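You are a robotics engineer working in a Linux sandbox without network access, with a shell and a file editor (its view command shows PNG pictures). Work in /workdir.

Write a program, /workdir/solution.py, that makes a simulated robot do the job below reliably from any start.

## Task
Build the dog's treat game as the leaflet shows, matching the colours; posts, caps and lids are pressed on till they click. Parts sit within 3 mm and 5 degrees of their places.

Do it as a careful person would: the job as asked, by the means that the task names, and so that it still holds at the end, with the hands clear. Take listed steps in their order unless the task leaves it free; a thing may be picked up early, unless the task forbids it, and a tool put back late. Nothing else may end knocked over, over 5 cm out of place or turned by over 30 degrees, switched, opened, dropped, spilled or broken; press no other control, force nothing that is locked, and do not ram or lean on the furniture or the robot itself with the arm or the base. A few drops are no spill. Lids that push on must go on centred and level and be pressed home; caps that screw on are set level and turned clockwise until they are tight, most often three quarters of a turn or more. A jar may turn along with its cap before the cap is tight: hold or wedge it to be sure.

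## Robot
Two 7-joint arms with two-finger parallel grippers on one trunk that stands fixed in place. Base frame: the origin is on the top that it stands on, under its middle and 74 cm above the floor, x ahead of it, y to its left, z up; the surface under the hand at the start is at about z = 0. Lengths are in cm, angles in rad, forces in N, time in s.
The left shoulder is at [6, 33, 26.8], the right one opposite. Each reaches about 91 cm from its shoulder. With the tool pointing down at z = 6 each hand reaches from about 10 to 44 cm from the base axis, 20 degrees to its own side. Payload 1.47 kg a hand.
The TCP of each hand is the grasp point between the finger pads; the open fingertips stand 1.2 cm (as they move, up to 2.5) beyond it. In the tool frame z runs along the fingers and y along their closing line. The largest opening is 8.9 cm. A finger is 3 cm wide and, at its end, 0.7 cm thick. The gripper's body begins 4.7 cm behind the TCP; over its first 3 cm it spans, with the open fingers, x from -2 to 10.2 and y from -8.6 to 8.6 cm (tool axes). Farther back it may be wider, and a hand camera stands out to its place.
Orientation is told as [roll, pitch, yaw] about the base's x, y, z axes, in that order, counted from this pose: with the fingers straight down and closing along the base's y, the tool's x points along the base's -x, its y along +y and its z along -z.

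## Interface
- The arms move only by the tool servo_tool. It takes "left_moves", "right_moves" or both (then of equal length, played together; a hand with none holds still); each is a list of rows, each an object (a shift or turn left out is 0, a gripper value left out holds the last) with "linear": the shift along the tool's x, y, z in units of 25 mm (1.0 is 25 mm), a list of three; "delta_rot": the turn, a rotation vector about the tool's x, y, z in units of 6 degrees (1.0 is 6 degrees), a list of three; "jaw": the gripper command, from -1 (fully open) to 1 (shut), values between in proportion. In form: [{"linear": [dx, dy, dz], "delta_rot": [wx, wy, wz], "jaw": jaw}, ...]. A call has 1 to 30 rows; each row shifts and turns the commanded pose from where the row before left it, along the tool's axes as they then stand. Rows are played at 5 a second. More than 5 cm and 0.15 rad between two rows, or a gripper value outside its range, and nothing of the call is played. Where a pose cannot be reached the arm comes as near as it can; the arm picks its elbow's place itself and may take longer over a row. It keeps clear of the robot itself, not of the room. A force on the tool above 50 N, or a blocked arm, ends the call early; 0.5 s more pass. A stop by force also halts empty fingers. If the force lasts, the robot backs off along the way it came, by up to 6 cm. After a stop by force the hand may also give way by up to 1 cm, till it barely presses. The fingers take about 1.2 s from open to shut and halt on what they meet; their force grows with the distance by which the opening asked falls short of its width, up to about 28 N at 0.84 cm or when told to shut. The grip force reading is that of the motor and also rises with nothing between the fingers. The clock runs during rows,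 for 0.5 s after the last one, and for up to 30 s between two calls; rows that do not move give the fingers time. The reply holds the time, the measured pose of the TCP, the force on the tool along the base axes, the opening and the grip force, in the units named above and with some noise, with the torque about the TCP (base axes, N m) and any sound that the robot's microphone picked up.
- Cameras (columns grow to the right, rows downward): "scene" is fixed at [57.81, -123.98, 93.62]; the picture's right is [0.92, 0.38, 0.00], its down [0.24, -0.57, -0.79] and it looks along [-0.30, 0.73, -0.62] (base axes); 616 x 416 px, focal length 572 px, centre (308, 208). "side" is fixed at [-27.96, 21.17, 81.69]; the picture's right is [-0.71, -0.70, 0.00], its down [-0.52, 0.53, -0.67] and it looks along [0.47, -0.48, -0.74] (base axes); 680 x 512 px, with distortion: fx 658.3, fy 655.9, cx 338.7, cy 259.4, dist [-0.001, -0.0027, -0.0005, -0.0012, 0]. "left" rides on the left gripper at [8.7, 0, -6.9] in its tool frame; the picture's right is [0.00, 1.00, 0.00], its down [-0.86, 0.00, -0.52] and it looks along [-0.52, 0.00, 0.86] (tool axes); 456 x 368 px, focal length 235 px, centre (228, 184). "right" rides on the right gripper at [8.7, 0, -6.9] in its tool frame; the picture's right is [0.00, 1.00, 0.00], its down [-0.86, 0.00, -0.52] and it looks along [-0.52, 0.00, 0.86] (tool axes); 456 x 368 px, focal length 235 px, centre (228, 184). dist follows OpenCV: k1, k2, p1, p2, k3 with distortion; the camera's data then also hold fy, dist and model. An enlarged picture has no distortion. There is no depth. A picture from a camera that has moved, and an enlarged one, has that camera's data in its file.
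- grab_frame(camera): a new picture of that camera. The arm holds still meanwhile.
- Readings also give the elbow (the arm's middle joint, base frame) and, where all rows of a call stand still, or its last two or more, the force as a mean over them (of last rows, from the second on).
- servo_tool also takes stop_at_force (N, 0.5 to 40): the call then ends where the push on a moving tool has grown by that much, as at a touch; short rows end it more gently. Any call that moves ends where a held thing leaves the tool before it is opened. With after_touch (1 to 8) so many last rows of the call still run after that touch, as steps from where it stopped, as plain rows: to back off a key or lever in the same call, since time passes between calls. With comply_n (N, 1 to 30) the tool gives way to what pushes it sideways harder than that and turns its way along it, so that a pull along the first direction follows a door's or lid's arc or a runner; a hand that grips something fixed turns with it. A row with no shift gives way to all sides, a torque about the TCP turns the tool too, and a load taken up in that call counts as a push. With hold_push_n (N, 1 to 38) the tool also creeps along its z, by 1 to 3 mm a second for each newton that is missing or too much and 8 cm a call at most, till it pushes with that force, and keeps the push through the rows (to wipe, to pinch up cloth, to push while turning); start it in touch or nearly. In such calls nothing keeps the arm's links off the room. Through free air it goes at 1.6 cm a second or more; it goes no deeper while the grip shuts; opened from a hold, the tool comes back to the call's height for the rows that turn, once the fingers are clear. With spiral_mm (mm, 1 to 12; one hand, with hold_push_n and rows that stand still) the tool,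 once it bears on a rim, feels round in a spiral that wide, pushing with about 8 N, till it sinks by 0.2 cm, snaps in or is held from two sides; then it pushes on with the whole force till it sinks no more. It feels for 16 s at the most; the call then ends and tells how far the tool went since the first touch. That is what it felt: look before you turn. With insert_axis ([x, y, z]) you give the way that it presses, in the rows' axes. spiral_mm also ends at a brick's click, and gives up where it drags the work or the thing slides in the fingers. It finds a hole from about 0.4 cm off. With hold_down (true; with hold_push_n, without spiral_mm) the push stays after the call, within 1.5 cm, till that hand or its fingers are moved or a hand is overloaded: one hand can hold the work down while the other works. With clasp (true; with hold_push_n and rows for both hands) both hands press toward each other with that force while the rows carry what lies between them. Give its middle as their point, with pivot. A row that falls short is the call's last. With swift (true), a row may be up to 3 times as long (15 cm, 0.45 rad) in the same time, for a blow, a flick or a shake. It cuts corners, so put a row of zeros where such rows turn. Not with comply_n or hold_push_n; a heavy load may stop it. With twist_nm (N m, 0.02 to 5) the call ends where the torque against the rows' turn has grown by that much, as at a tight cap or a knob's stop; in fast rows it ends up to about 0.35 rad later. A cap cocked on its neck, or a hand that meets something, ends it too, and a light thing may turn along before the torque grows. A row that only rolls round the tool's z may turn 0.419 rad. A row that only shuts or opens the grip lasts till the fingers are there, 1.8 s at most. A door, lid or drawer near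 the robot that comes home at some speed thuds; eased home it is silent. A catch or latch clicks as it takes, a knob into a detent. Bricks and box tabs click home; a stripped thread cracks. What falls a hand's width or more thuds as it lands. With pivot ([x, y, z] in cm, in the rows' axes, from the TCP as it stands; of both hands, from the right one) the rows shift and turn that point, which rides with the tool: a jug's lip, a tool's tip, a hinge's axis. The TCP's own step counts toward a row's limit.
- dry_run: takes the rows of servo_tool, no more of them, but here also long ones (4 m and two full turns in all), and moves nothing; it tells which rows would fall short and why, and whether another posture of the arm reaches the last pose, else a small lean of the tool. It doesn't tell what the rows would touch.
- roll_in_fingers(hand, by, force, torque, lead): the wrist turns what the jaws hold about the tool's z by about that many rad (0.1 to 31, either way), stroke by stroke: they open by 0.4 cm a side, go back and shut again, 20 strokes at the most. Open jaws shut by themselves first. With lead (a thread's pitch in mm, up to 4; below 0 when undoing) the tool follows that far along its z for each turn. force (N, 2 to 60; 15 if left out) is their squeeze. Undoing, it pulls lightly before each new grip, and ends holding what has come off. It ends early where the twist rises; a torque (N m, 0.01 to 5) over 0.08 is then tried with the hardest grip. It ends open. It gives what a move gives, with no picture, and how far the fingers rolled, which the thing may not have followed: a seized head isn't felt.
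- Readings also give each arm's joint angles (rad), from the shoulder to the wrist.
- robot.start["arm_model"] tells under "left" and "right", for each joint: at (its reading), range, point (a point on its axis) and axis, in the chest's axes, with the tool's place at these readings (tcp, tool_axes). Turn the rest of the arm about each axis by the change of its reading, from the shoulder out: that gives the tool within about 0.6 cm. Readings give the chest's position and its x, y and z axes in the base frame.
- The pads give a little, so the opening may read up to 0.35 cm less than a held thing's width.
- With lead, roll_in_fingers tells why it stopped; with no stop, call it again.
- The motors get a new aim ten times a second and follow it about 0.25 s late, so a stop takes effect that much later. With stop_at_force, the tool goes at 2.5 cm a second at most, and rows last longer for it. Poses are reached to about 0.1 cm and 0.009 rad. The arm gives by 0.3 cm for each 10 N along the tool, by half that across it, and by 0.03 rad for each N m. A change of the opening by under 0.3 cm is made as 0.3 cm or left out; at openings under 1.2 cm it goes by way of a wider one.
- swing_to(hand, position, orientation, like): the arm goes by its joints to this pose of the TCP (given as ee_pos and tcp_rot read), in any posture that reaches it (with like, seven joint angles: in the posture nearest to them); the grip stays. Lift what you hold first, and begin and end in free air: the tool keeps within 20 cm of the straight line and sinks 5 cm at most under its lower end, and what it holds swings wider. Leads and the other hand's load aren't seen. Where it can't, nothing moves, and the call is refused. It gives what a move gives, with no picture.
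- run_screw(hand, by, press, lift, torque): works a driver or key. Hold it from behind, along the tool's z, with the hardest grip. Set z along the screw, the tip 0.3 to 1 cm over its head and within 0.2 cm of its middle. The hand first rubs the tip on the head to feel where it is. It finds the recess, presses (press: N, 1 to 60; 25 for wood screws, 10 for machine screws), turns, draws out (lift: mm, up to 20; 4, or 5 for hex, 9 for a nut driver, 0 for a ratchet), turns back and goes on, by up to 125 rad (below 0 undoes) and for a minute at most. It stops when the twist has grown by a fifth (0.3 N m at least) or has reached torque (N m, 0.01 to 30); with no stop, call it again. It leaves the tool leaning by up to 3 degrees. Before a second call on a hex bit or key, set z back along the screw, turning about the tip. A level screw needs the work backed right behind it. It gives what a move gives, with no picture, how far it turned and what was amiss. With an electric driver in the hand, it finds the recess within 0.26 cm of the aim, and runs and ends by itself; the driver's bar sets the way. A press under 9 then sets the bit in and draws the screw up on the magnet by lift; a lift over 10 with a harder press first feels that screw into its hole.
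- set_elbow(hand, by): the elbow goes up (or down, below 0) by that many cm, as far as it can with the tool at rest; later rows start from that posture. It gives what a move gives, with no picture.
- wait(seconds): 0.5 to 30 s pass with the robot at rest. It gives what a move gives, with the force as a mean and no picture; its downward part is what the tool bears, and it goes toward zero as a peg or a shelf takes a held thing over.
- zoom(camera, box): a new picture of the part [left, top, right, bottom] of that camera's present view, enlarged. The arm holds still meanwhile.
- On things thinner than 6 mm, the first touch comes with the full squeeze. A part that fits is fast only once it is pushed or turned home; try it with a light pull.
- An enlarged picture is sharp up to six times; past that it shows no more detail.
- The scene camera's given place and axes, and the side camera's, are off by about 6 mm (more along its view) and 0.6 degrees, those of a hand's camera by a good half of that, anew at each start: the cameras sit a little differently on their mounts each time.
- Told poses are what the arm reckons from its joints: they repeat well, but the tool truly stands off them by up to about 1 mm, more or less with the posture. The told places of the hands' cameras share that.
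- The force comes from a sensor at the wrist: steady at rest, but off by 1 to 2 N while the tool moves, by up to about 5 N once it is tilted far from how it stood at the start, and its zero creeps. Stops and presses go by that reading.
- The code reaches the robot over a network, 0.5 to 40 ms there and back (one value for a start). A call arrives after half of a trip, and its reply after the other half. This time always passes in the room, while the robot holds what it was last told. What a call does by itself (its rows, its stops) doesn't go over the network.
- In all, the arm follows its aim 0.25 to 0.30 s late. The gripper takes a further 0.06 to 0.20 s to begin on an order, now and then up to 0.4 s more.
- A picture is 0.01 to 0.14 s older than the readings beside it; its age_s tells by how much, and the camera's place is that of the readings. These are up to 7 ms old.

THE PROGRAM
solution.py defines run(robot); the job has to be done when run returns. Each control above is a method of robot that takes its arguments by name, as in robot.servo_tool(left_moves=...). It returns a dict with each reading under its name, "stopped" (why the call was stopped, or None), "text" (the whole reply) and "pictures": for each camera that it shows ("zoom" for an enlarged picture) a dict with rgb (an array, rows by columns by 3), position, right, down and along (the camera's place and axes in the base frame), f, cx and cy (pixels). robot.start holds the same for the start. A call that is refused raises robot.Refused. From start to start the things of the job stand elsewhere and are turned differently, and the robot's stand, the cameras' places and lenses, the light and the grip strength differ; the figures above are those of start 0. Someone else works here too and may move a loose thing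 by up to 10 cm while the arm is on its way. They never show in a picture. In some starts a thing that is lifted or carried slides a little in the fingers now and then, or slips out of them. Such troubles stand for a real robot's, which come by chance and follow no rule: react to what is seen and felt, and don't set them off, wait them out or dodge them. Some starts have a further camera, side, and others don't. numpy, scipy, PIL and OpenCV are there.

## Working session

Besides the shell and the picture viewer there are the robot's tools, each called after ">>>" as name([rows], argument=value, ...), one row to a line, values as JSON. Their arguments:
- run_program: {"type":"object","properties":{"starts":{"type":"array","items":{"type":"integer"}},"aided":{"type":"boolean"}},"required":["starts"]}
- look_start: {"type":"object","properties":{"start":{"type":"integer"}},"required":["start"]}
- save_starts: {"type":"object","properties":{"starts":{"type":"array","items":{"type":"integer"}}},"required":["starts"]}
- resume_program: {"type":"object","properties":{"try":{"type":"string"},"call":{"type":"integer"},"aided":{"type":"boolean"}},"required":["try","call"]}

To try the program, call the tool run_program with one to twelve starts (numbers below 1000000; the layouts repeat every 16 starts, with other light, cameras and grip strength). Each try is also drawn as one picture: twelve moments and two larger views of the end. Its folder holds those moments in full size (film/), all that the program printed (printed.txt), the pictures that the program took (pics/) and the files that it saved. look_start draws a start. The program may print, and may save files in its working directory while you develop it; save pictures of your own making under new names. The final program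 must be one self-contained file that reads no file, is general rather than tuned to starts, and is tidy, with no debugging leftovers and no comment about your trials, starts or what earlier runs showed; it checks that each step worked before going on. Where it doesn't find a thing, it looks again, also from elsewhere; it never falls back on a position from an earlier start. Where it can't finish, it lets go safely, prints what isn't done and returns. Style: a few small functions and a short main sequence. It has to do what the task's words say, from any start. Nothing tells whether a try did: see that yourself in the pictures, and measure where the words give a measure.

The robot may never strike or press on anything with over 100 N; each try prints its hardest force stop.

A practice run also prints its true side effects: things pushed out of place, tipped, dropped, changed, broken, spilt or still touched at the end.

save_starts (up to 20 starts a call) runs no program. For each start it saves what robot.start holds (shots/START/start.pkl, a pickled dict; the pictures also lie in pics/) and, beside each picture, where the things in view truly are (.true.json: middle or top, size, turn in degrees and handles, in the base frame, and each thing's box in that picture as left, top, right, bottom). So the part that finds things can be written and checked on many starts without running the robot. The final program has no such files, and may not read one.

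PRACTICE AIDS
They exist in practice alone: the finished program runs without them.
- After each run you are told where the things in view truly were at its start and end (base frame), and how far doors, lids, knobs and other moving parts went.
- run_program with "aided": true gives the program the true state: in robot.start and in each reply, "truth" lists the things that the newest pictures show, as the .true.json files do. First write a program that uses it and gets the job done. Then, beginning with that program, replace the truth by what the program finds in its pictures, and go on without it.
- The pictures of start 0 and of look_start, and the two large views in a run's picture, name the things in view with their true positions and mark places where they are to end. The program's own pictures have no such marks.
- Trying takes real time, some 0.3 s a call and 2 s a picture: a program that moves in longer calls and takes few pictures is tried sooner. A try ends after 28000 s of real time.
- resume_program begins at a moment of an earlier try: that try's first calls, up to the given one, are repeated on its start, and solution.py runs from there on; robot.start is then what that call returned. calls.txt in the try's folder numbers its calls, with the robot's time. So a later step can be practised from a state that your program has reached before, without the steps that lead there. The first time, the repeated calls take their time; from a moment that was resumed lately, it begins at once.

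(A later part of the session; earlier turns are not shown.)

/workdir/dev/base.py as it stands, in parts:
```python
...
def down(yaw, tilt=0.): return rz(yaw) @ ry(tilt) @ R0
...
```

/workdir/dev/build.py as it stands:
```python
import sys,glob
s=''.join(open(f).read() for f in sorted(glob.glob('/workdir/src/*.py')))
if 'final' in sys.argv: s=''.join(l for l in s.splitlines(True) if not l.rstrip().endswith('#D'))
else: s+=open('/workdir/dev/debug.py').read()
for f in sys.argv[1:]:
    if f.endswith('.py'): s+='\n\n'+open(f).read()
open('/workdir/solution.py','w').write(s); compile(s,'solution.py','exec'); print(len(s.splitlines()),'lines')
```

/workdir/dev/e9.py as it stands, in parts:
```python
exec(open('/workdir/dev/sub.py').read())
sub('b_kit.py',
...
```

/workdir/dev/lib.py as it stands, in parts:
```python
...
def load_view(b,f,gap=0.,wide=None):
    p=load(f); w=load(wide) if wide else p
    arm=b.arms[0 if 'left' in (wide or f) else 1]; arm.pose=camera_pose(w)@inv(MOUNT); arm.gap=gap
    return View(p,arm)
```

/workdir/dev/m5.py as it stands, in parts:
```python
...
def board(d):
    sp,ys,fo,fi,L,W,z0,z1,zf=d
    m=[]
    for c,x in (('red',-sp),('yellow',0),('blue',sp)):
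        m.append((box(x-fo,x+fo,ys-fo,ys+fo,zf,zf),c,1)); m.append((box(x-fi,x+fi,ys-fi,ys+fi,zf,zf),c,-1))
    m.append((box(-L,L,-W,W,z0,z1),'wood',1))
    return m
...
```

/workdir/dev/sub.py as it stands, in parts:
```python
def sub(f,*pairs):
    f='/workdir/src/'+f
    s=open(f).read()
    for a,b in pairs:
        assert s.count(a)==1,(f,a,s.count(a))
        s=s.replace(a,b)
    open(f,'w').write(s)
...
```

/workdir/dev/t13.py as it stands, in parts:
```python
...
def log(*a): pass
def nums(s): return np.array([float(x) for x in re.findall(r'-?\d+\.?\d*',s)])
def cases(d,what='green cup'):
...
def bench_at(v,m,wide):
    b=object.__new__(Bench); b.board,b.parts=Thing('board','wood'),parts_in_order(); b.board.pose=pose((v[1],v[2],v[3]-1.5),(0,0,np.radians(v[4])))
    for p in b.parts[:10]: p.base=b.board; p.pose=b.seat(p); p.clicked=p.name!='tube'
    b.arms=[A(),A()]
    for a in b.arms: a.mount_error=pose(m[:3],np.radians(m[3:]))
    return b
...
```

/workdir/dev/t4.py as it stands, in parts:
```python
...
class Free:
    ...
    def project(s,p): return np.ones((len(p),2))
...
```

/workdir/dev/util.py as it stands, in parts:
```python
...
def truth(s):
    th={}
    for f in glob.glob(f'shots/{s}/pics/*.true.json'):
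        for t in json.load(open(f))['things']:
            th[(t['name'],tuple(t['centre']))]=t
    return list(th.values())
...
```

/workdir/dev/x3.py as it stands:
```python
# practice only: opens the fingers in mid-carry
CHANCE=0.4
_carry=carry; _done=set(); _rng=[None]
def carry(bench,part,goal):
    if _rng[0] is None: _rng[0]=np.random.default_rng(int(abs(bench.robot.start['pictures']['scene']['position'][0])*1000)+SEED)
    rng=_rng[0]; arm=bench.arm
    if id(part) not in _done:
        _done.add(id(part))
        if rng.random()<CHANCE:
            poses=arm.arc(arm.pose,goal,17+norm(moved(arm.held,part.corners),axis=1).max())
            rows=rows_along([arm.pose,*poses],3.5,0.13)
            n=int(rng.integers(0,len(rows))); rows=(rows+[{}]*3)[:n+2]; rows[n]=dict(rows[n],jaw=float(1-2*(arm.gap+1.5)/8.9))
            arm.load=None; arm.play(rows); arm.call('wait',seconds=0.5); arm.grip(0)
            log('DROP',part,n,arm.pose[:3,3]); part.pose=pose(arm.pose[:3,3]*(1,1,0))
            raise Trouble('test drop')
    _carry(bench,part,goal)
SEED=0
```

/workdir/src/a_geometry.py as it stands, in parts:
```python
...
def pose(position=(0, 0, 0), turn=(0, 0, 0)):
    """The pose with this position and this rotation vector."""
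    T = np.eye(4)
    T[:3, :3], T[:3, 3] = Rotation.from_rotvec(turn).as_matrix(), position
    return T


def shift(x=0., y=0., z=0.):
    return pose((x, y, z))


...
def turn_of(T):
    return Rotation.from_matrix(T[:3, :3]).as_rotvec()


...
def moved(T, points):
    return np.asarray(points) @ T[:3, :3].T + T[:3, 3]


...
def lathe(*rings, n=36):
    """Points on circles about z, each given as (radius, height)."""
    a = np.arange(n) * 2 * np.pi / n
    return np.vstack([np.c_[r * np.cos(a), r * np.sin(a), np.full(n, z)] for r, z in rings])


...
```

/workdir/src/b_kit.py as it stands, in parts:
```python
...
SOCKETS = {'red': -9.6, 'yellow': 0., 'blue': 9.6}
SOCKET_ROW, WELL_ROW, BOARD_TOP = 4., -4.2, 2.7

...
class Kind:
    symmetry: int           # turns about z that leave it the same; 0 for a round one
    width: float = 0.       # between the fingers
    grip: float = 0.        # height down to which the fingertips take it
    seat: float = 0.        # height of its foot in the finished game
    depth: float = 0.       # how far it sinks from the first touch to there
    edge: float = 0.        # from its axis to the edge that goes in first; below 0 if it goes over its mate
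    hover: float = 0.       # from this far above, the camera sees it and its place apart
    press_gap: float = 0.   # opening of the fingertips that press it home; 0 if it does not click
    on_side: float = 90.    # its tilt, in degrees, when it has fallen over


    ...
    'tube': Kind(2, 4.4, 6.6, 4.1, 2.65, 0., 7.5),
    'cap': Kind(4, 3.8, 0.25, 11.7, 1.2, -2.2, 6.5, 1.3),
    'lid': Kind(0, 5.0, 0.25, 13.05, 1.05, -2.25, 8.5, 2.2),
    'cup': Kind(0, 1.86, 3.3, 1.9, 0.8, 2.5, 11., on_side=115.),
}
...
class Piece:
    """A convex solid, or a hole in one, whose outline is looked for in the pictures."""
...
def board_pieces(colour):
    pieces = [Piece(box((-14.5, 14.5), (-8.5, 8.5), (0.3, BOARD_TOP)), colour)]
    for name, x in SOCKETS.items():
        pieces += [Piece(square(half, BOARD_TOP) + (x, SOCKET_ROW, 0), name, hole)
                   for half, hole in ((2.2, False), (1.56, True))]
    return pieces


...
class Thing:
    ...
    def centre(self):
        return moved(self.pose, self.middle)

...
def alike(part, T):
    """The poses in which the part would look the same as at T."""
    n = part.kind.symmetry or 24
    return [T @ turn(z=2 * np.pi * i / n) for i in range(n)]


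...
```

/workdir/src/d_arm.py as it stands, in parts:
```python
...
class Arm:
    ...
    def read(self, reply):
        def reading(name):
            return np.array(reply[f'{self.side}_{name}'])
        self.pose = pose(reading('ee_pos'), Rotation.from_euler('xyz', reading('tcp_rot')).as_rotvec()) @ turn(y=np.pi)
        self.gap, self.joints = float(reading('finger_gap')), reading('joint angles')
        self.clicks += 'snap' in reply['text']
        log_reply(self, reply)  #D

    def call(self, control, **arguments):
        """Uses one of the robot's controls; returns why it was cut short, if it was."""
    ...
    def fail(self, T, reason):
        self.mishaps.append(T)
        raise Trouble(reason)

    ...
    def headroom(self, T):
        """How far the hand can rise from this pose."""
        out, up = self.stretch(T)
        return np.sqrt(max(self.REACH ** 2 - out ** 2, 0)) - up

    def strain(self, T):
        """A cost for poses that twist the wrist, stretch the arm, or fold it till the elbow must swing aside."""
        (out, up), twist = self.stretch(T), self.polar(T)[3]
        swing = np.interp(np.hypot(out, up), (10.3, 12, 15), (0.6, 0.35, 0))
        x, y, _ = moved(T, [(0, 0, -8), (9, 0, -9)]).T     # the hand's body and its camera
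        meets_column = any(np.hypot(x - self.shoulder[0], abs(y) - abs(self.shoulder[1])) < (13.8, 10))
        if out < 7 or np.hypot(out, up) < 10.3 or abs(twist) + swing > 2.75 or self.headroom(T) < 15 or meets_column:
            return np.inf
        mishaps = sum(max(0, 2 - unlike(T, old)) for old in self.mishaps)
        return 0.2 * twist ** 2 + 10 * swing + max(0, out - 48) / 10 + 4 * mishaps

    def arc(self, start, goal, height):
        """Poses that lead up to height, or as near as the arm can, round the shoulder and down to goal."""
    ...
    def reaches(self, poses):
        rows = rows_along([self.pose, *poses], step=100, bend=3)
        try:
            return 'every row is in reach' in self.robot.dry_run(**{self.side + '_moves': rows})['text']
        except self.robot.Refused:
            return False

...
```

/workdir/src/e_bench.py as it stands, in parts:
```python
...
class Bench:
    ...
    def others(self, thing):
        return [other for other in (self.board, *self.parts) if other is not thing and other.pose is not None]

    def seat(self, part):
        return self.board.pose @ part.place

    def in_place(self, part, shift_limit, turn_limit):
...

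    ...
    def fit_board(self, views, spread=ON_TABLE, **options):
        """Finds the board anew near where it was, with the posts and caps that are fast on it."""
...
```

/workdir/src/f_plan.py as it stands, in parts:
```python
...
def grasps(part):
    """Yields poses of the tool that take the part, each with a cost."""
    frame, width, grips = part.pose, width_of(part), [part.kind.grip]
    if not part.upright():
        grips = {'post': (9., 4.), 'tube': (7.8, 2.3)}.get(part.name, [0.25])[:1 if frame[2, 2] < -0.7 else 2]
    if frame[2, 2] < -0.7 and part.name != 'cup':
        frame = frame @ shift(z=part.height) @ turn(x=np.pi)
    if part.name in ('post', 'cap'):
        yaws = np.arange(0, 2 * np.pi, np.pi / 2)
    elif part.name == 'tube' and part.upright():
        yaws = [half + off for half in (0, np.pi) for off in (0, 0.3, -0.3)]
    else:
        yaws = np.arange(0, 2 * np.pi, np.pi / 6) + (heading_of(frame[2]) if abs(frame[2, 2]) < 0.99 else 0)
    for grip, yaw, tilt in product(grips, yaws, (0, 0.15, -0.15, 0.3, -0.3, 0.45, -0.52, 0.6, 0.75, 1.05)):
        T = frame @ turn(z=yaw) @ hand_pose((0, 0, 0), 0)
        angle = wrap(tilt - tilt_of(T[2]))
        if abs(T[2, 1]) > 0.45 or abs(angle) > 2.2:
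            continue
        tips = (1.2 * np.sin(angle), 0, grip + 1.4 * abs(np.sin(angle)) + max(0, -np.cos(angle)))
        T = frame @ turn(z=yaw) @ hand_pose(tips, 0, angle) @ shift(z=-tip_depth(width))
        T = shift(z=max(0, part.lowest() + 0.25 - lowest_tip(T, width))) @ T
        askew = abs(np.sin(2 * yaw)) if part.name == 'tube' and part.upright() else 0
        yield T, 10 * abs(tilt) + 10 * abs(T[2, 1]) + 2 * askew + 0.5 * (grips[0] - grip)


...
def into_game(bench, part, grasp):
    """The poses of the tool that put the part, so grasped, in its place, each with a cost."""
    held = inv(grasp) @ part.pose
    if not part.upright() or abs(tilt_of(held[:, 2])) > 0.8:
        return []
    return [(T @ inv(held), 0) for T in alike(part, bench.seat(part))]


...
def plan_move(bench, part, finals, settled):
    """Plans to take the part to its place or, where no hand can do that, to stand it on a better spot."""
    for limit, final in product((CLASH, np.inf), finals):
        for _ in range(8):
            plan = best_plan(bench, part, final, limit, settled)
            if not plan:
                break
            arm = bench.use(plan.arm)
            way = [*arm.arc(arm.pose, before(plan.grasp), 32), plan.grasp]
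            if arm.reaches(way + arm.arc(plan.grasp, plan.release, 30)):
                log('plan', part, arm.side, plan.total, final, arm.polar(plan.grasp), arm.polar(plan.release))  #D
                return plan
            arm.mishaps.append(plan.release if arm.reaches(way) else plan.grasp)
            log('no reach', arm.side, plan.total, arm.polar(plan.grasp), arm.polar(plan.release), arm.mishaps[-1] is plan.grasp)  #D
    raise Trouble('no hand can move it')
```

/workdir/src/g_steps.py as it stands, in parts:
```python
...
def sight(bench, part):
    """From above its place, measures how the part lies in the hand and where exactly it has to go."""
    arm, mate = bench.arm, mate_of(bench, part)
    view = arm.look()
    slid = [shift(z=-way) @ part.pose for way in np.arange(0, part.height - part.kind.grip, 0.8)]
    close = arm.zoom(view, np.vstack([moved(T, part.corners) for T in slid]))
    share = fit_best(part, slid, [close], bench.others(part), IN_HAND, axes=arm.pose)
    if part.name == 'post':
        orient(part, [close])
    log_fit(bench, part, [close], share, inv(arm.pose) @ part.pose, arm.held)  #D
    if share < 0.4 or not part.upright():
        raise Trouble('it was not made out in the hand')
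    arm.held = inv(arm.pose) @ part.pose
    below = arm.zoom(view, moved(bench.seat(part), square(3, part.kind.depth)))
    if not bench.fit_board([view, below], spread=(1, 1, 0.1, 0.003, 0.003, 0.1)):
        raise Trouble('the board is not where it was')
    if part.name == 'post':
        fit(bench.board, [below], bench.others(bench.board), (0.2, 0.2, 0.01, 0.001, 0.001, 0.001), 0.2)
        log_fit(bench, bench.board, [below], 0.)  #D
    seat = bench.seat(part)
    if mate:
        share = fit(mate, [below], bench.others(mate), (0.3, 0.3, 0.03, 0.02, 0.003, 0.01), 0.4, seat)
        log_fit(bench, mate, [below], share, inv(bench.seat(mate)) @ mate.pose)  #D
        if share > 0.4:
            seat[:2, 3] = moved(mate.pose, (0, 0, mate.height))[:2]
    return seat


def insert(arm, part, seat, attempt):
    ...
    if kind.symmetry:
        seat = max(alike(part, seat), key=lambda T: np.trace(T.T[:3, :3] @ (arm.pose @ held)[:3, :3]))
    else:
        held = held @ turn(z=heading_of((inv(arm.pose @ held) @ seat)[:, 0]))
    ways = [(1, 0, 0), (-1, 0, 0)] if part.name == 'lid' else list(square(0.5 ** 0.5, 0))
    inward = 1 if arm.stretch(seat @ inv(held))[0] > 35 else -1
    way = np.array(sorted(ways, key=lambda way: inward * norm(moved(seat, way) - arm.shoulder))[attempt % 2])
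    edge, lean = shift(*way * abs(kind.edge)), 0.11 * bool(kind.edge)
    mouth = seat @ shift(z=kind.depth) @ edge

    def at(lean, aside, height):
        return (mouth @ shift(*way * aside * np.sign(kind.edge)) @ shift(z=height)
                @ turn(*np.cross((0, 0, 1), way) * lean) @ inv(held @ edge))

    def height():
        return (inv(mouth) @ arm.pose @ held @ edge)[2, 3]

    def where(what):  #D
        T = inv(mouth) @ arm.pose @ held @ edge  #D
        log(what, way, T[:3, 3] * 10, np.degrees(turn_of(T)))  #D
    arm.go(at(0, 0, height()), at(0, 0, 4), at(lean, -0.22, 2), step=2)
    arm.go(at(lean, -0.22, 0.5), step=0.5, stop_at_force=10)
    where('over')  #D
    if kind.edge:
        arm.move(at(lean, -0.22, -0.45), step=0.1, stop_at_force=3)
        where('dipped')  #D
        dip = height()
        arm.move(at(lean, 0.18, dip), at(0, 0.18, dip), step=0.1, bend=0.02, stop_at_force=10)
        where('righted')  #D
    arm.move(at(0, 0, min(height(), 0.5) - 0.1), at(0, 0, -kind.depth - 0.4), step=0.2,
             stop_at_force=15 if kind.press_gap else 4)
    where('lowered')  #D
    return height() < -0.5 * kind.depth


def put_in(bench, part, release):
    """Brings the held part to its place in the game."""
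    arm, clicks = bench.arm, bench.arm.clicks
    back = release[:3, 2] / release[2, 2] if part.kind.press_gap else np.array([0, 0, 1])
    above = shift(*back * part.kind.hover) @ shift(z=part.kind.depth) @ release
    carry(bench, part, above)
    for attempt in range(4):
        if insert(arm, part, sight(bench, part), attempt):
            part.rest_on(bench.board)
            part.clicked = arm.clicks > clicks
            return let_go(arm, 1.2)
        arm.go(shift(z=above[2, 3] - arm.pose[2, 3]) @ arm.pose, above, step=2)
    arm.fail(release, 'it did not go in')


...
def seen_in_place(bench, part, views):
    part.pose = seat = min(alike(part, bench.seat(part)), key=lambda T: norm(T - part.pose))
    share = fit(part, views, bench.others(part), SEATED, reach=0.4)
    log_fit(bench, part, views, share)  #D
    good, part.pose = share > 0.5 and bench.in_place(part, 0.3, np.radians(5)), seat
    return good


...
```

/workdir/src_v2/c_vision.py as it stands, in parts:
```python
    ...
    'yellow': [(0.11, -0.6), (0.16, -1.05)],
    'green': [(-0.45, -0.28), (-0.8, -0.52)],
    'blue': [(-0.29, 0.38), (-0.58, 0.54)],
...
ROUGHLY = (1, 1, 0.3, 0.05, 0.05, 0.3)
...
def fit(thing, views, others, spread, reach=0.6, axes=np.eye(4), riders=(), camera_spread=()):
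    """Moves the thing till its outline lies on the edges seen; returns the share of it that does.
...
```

```bash
cd /workdir && cp -r src src_v3 && cat dev/sub.py && cat > dev/e10.py <<'EOF'
exec(open('/workdir/dev/sub.py').read())
sub('b_kit',"4., -4.2, 2.7","4., -4.32, 2.7")
sub('b_kit',"""                   for half, hole in ((2.2, False), (1.56, True))]
""","""                   for half, hole in ((2.2, False), (1.56, True))]
        pieces.append(Piece(lathe((2.63, BOARD_TOP)) + (x, WELL_ROW, 0), 'pale', hole=True))
""")
sub('b_kit',"""    on_side: float = 90. ""","""    most_tilt: float = 0.8  # of the hand that puts it in
    on_side: float = 90. """)
sub('b_kit',"-2.2, 6.5, 1.3),","-2.2, 6.5, 1.3, most_tilt=0.65),")
sub('b_kit',"-2.25, 8.5, 2.2),","-2.25, 8.5, 2.2, most_tilt=0.35),")
sub('b_kit',"11., on_side=115.),","11., most_tilt=0.95, on_side=115.),")
sub('b_kit',"n = part.kind.symmetry or 24","n = part.kind.symmetry or 48")
sub('c_vision',"[(-0.45, -0.28), (-0.8, -0.52)]","[(-0.45, -0.28), (-0.8, -0.52), (-0.3, -0.6)]")
sub('d_arm',"""        meets_column = any(np.hypot(x - self.shoulder[0], abs(y) - abs(self.shoulder[1])) < (13.8, 10))
        if out < 7 or np.hypot(out, up) < 10.3 or abs(twist) + swing > 2.75 or self.headroom(T) < 15 or meets_column:
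""","""        from_columns = min(np.hypot(x - self.shoulder[0], abs(y) - abs(self.shoulder[1])) - (13.8, 10))
        if out < 7 or np.hypot(out, up) < 10.3 or abs(twist) + swing > 2.75 or self.headroom(T) < 15 or from_columns < 0:
""")
sub('d_arm',"+ max(0, out - 48) / 10 + 4 * mishaps","+ max(0, out - 48) / 10 + 3 * max(0, 1.5 - from_columns) + 4 * mishaps")
sub('f_plan',"0.6, 0.75, 1.05)","0.6, 0.75, 0.9, 1.05)")
sub('f_plan',"> 0.8:\n        return []","> part.kind.most_tilt:\n        return []")
sub('f_plan',"""            if arm.reaches(way + arm.arc(plan.grasp, plan.release, 30)):
""","""            down = [shift(z=z) @ plan.release for z in (12, 9, 6, 3, 0)]
            if arm.reaches(way + arm.arc(plan.grasp, down[0], 26) + down[1:]):
""")
sub('g_steps',"""    if part.name == 'post':
        fit(bench.board""","""    if part.name in ('post', 'cup'):
        fit(bench.board""")
sub('g_steps',"bench.in_place(part, 0.3, np.radians(5))","bench.in_place(part, 0.5, np.radians(5))")
sub('g_steps',"""    mouth = seat @""","""    start, wall = (-0.4, 0.25) if attempt else (-0.25, 0.18)
    mouth = seat @""")
sub('g_steps',"at(lean, -0.22, 2)","at(lean, start, 2)")
sub('g_steps',"at(lean, -0.22, 0.5)","at(lean, start, 0.5)")
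sub('g_steps',"at(lean, -0.22, -0.45)","at(lean, start, -0.45)")
sub('g_steps',"at(lean, 0.18, dip), at(0, 0.18, dip)","at(lean, wall, dip), at(0, wall, dip)")
sub('g_steps',"""above, step=2)
    arm.fail(release""","""above, step=2)
        arm.call('wait', seconds=4)     # a tube that was touched swings for a while
    arm.fail(release""")
EOF
python3 dev/e10.py && cat > dev/t15.py <<'EOF'
__name__='x'; exec(open('/workdir/dev/t13.py').read())
def log_fit(*a): pass
for d in sys.argv[1:]:
    for n,wide,close,below,v,cupv,m,low in cases(d):
        b=bench_at(v,m,wide); W=load_view(b,wide,1.86); B=load_view(b,below,1.86,wide)
        wells=[moved(b.board.pose,(x,WELL_ROW,BOARD_TOP)) for x in SOCKETS.values()]
        k=np.argmin([norm(B.project(w)-B.size/2) for w in wells]); x=list(SOCKETS.values())[k]
        for p in b.parts[10:10+k]: p.base=b.board; p.pose=b.seat(p)
        cup=b.parts[10+k]; cup.pose=pose(cupv[3:6])@shift(*-cup.middle)
        b.board.pose=shift(0.1,-0.1)@b.board.pose; b0=b.board.pose
        ok=b.fit_board([W,B],spread=(1, 1, 0.1, 0.003, 0.003, 0.1)); w1=b.seat(cup)[:3,3]; c1=b.board.centre()
        sh=fit(b.board,[W,B],b.others(b.board),(1e-4,)*6,0.1)
        s2=fit(b.board,[B],b.others(b.board),(0.2, 0.2, 0.01, 0.001, 0.001, 0.001), 0.2)
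        print(d[-7:],n,ok,f'{v[0]:.2f}->{sh:.2f} {s2:.2f}',c1,'moved',c1-v[1:4],'refine',b.seat(cup)[:3,3]-w1)
EOF
python3 dev/t15.py runs/020_start5{5,8,0} runs/020_start6{0,2}
```

```text
def sub(f,*pairs):
    f='/workdir/src/'+f
    s=open(f).read()
    for a,b in pairs:
        assert s.count(a)==1,(f,a,s.count(a))
        s=s.replace(a,b)
    open(f,'w').write(s)
def between(f,a,b,new):
    f='/workdir/src/'+f
    s=open(f).read(); i=s.index(a); j=s.index(b,i) if b else len(s)
    open(f,'w').write(s[:i]+new+s[j:])Traceback (most recent call last):
  File "/workdir/dev/e10.py", line 2, in <module>
    sub('b_kit',"4., -4.2, 2.7","4., -4.32, 2.7")
    ~~~^^^^^^^^^^^^^^^^^^^^^^^^^^^^^^^^^^^^^^^^^^
  File "<string>", line 3, in sub
FileNotFoundError: [Errno 2] No such file or directory: '/workdir/src/b_kit'
python3.13: can't open file '/workdir/dev/t15.py': [Errno 2] No such file or directory
```

```bash
cd /workdir && cat >> dev/sub.py <<'EOF'

def rep(f,a,b): sub(f+'.py',(a,b))
EOF
sed -i 's/^sub(/rep(/' dev/e10.py && python3 dev/e10.py && cat > dev/t15.py <<'EOF'
__name__='x'; exec(open('/workdir/dev/t13.py').read())
def log_fit(*a): pass
for d in sys.argv[1:]:
    for n,wide,close,below,v,cupv,m,low in cases(d):
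        b=bench_at(v,m,wide); W=load_view(b,wide,1.86); B=load_view(b,below,1.86,wide)
        wells=[moved(b.board.pose,(x,WELL_ROW,BOARD_TOP)) for x in SOCKETS.values()]
        k=np.argmin([norm(B.project(w)-B.size/2) for w in wells]); x=list(SOCKETS.values())[k]
        for p in b.parts[10:10+k]: p.base=b.board; p.pose=b.seat(p)
        cup=b.parts[10+k]; cup.pose=pose(cupv[3:6])@shift(*-cup.middle)
        b.board.pose=shift(0.1,-0.1)@b.board.pose; b0=b.board.pose
        ok=b.fit_board([W,B],spread=(1, 1, 0.1, 0.003, 0.003, 0.1)); w1=b.seat(cup)[:3,3]; c1=b.board.centre()
        sh=fit(b.board,[W,B],b.others(b.board),(1e-4,)*6,0.1)
        s2=fit(b.board,[B],b.others(b.board),(0.2, 0.2, 0.01, 0.001, 0.001, 0.001), 0.2)
        print(d[-7:],n,ok,f'{v[0]:.2f}->{sh:.2f} {s2:.2f}',c1,'moved',c1-v[1:4],'refine',b.seat(cup)[:3,3]-w1)
EOF
python3 dev/t15.py runs/020_start5{5,8,0} runs/020_start6{0,2}
```

```text
start55 66 True 0.89->0.87 0.82 [ 24.72 -23.18   1.51] moved [-0.18  0.19  0.13] refine [-0.01  0.01  0.01]
start55 68 True 0.86->0.89 0.85 [ 24.78 -23.15   1.51] moved [-0.25  0.23  0.16] refine [-0.01  0.01  0.01]
start55 70 True 0.84->0.90 0.85 [ 24.78 -23.16   1.49] moved [-0.22  0.22  0.14] refine [-0.01  0.01  0.01]
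start55 72 True 0.85->0.88 0.84 [ 24.89 -23.11   1.48] moved [-0.26  0.25  0.17] refine [-0.01  0.01  0.01]
start55 77 True 0.94->0.97 0.95 [ 24.88 -23.1    1.5 ] moved [ 0.01  0.03 -0.01] refine [-0.01 -0.    0.01]
start55 82 True 0.96->0.98 0.95 [ 24.91 -23.14   1.55] moved [ 0.01  0.01 -0.01] refine [-0.01  0.01  0.  ]
start55 88 True 0.88->0.90 0.95 [ 24.95 -23.14   1.53] moved [-0.04  0.02  0.01] refine [-0.   -0.   -0.01]
start55 93 True 0.95->0.97 1.00 [ 24.92 -23.12   1.46] moved [-0.02  0.    0.01] refine [0. 0. 0.]
start58 69 True 0.89->0.95 0.97 [ 23.53 -23.07   1.47] moved [-0.01 -0.   -0.01] refine [-0. -0.  0.]
start58 74 True 0.95->0.97 0.98 [ 23.53 -23.01   1.47] moved [-0. -0.  0.] refine [-0.   -0.01 -0.  ]
start58 83 True 0.92->0.95 0.91 [ 23.56 -23.07   1.5 ] moved [ 0.01 -0.15  0.03] refine [ 0.   -0.01  0.  ]
start50 72 True 0.91->0.96 1.00 [ 27.74 -22.12   1.47] moved [-0.01  0.   -0.  ] refine [-0.  0.  0.]
start50 77 True 0.90->0.95 0.94 [ 27.79 -22.13   1.51] moved [-0.04 -0.02  0.02] refine [-0.01  0.    0.  ]
start50 82 True 0.95->0.97 0.93 [ 27.8  -22.12   1.53] moved [ 0.01 -0.02  0.01] refine [ 0.01 -0.03 -0.  ]
start60 63 True 0.89->0.96 1.00 [ 24.09 -22.96   1.52] moved [-0.02  0.01 -0.01] refine [-0. -0.  0.]
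start60 68 True 0.92->0.98 0.94 [ 24.09 -22.97   1.45] moved [-0.   -0.01  0.  ] refine [ 0.   -0.01 -0.  ]
start60 73 True 0.94->0.97 0.96 [ 24.15 -23.01   1.48] moved [-0.01 -0.    0.01] refine [-0. -0. -0.]
start62 63 True 0.90->0.95 0.96 [ 24.12 -26.6    1.49] moved [-0.01  0.    0.01] refine [-0.  0.  0.]
start62 65 True 0.90->0.94 0.92 [ 24.1  -26.61   1.47] moved [-0.01  0.   -0.01] refine [-0.  0.  0.]
start62 73 True 0.94->0.98 0.98 [ 24.11 -26.58   1.49] moved [ 0. -0. -0.] refine [ 0. -0. -0.]
start62 78 True 0.98->0.95 0.91 [ 24.23 -26.62   1.48] moved [-0.01 -0.09  0.01] refine [-0.   -0.   -0.01]
```

```bash
cd /workdir && cat > dev/t16.py <<'EOF'
__name__='x'; exec(open('/workdir/dev/t13.py').read())
def log_fit(b,t,v,s,*a):
    global SH; SH=s
for d in sys.argv[1:]:
    L=open(d+'/log.txt').read().split('\n'); v=nums([l for l in L if l.startswith('fit#1 ')][0])[2:]
    allp=sorted(glob.glob(d+'/pics/*.png')); i=[k for k,f in enumerate(allp) if 'zoom' in f][0]-1
    tr=[t for t in truth(int(d.split('start')[1])%16) if 'board' in t['name']][0]
    for wells in (False,True):
        b=bench_at(v,np.zeros(6),None)
        for p in b.parts: p.base=None; p.local=None; p.clicked=False
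        if not wells: b.board.pieces=[p for p in b.board.pieces if p.colour!='pale']
        b.fit_board([load_view(b,allp[i-1])],spread=ROUGHLY,reach=2); s0=SH
        views=[]
        for k in range(5): views+=[load_view(b,allp[i+2*k]),load_view(b,allp[i+2*k+1],0,allp[i+2*k])]
        b.fit_board(views,spread=(1, 1, 0.01, 0.001, 0.001, 0.1), reach=1.2,camera_spread=(0.4, 0.4, 0.4, 0.01, 0.01, 0.01))
        m=views[0].arm.mount_error
        print(d[-7:],int(wells),f'{s0:.2f} {SH:.2f}',b.board.centre()[:2]-tr['centre'][:2],m[:3,3],np.degrees(turn_of(m)))
EOF
python3 dev/t16.py runs/020_start*
```

```text
start50 0 0.95 0.97 [0.08 0.04] [-0.12 -0.25 -0.32] [-0.01 -0.45  0.01]
start50 1 0.95 0.98 [0.08 0.05] [-0.1  -0.25 -0.33] [-0.03 -0.48 -0.02]
start51 0 0.96 0.99 [-0.03  0.05] [ 0.13  0.23 -0.65] [-0.04  0.17 -0.19]
start51 1 0.97 0.99 [-0.03  0.04] [ 0.14  0.22 -0.67] [-0.05  0.16 -0.21]
start54 0 0.94 0.96 [-0.01  0.04] [-0.07  0.15 -0.21] [ 0.04  0.03 -0.1 ]
start54 1 0.96 0.97 [-0.    0.04] [-0.06  0.17 -0.21] [ 0.1   0.02 -0.12]
start55 0 0.92 0.98 [0.02 0.09] [ 0.25 -0.24  0.37] [-0.07 -0.45  0.31]
start55 1 0.94 0.98 [0.03 0.09] [ 0.22 -0.23  0.34] [-0.07 -0.4   0.32]
start58 0 0.94 0.97 [-0.03 -0.03] [ 0.06  0.07 -0.21] [ 0.18 -0.1   0.  ]
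start58 1 0.95 0.98 [-0.02 -0.03] [ 0.06  0.06 -0.22] [ 0.15 -0.09  0.01]
start60 0 0.91 0.97 [0.05 0.03] [-0.34  0.11  0.19] [-0.19  0.52 -0.13]
start60 1 0.93 0.97 [0.06 0.03] [-0.38  0.11  0.16] [-0.21  0.6  -0.1 ]
start61 0 0.89 0.98 [ 0.01 -0.03] [ 0.42 -0.23 -0.64] [-0.09  0.17  0.05]
start61 1 0.92 0.98 [ 0.01 -0.03] [ 0.44 -0.23 -0.65] [-0.11  0.14  0.04]
start62 0 0.97 0.98 [ 0.04 -0.08] [0.31 0.06 0.18] [-0.17 -0.22  0.31]
start62 1 0.98 0.99 [ 0.04 -0.08] [0.31 0.03 0.16] [-0.23 -0.21  0.32]
```

```bash
cd /workdir && sed -i 's/^SEED=0/SEED=1/' dev/x3.py && python3 dev/t4.py 3 7 14 && python3 dev/build.py dev/x3.py
```

```text
3 * postr/l:5(t0.00,w0.7) posty/l:6(t0.45,w0.8) postb/l:0(t0.00,w0.9) tubep/l:0(t0.00,w0.7) tubep/l:6(t0.45,w0.9) capr/l:3(t0.00,w0.7) capy/l:7(t0.45,w0.8) capb/l:3(t0.00,w0.9) lido/l:4(t0.15,w0.7) lido/l:26TABLE(t0.60,w0.0) cupg/l:1(t0.00,w1.5) cupg/l:2(t0.00,w1.6) cupg/l:2(t0.00,w1.6) 5s
7 * cupg/r:4(t0.30,w1.2) cupg/r:11(t0.90,w-1.7) 9s
14 * cupg/r:6(t0.52,w1.4) cupg/r:8(t0.52,w-1.3) 11s
1369 lines
```

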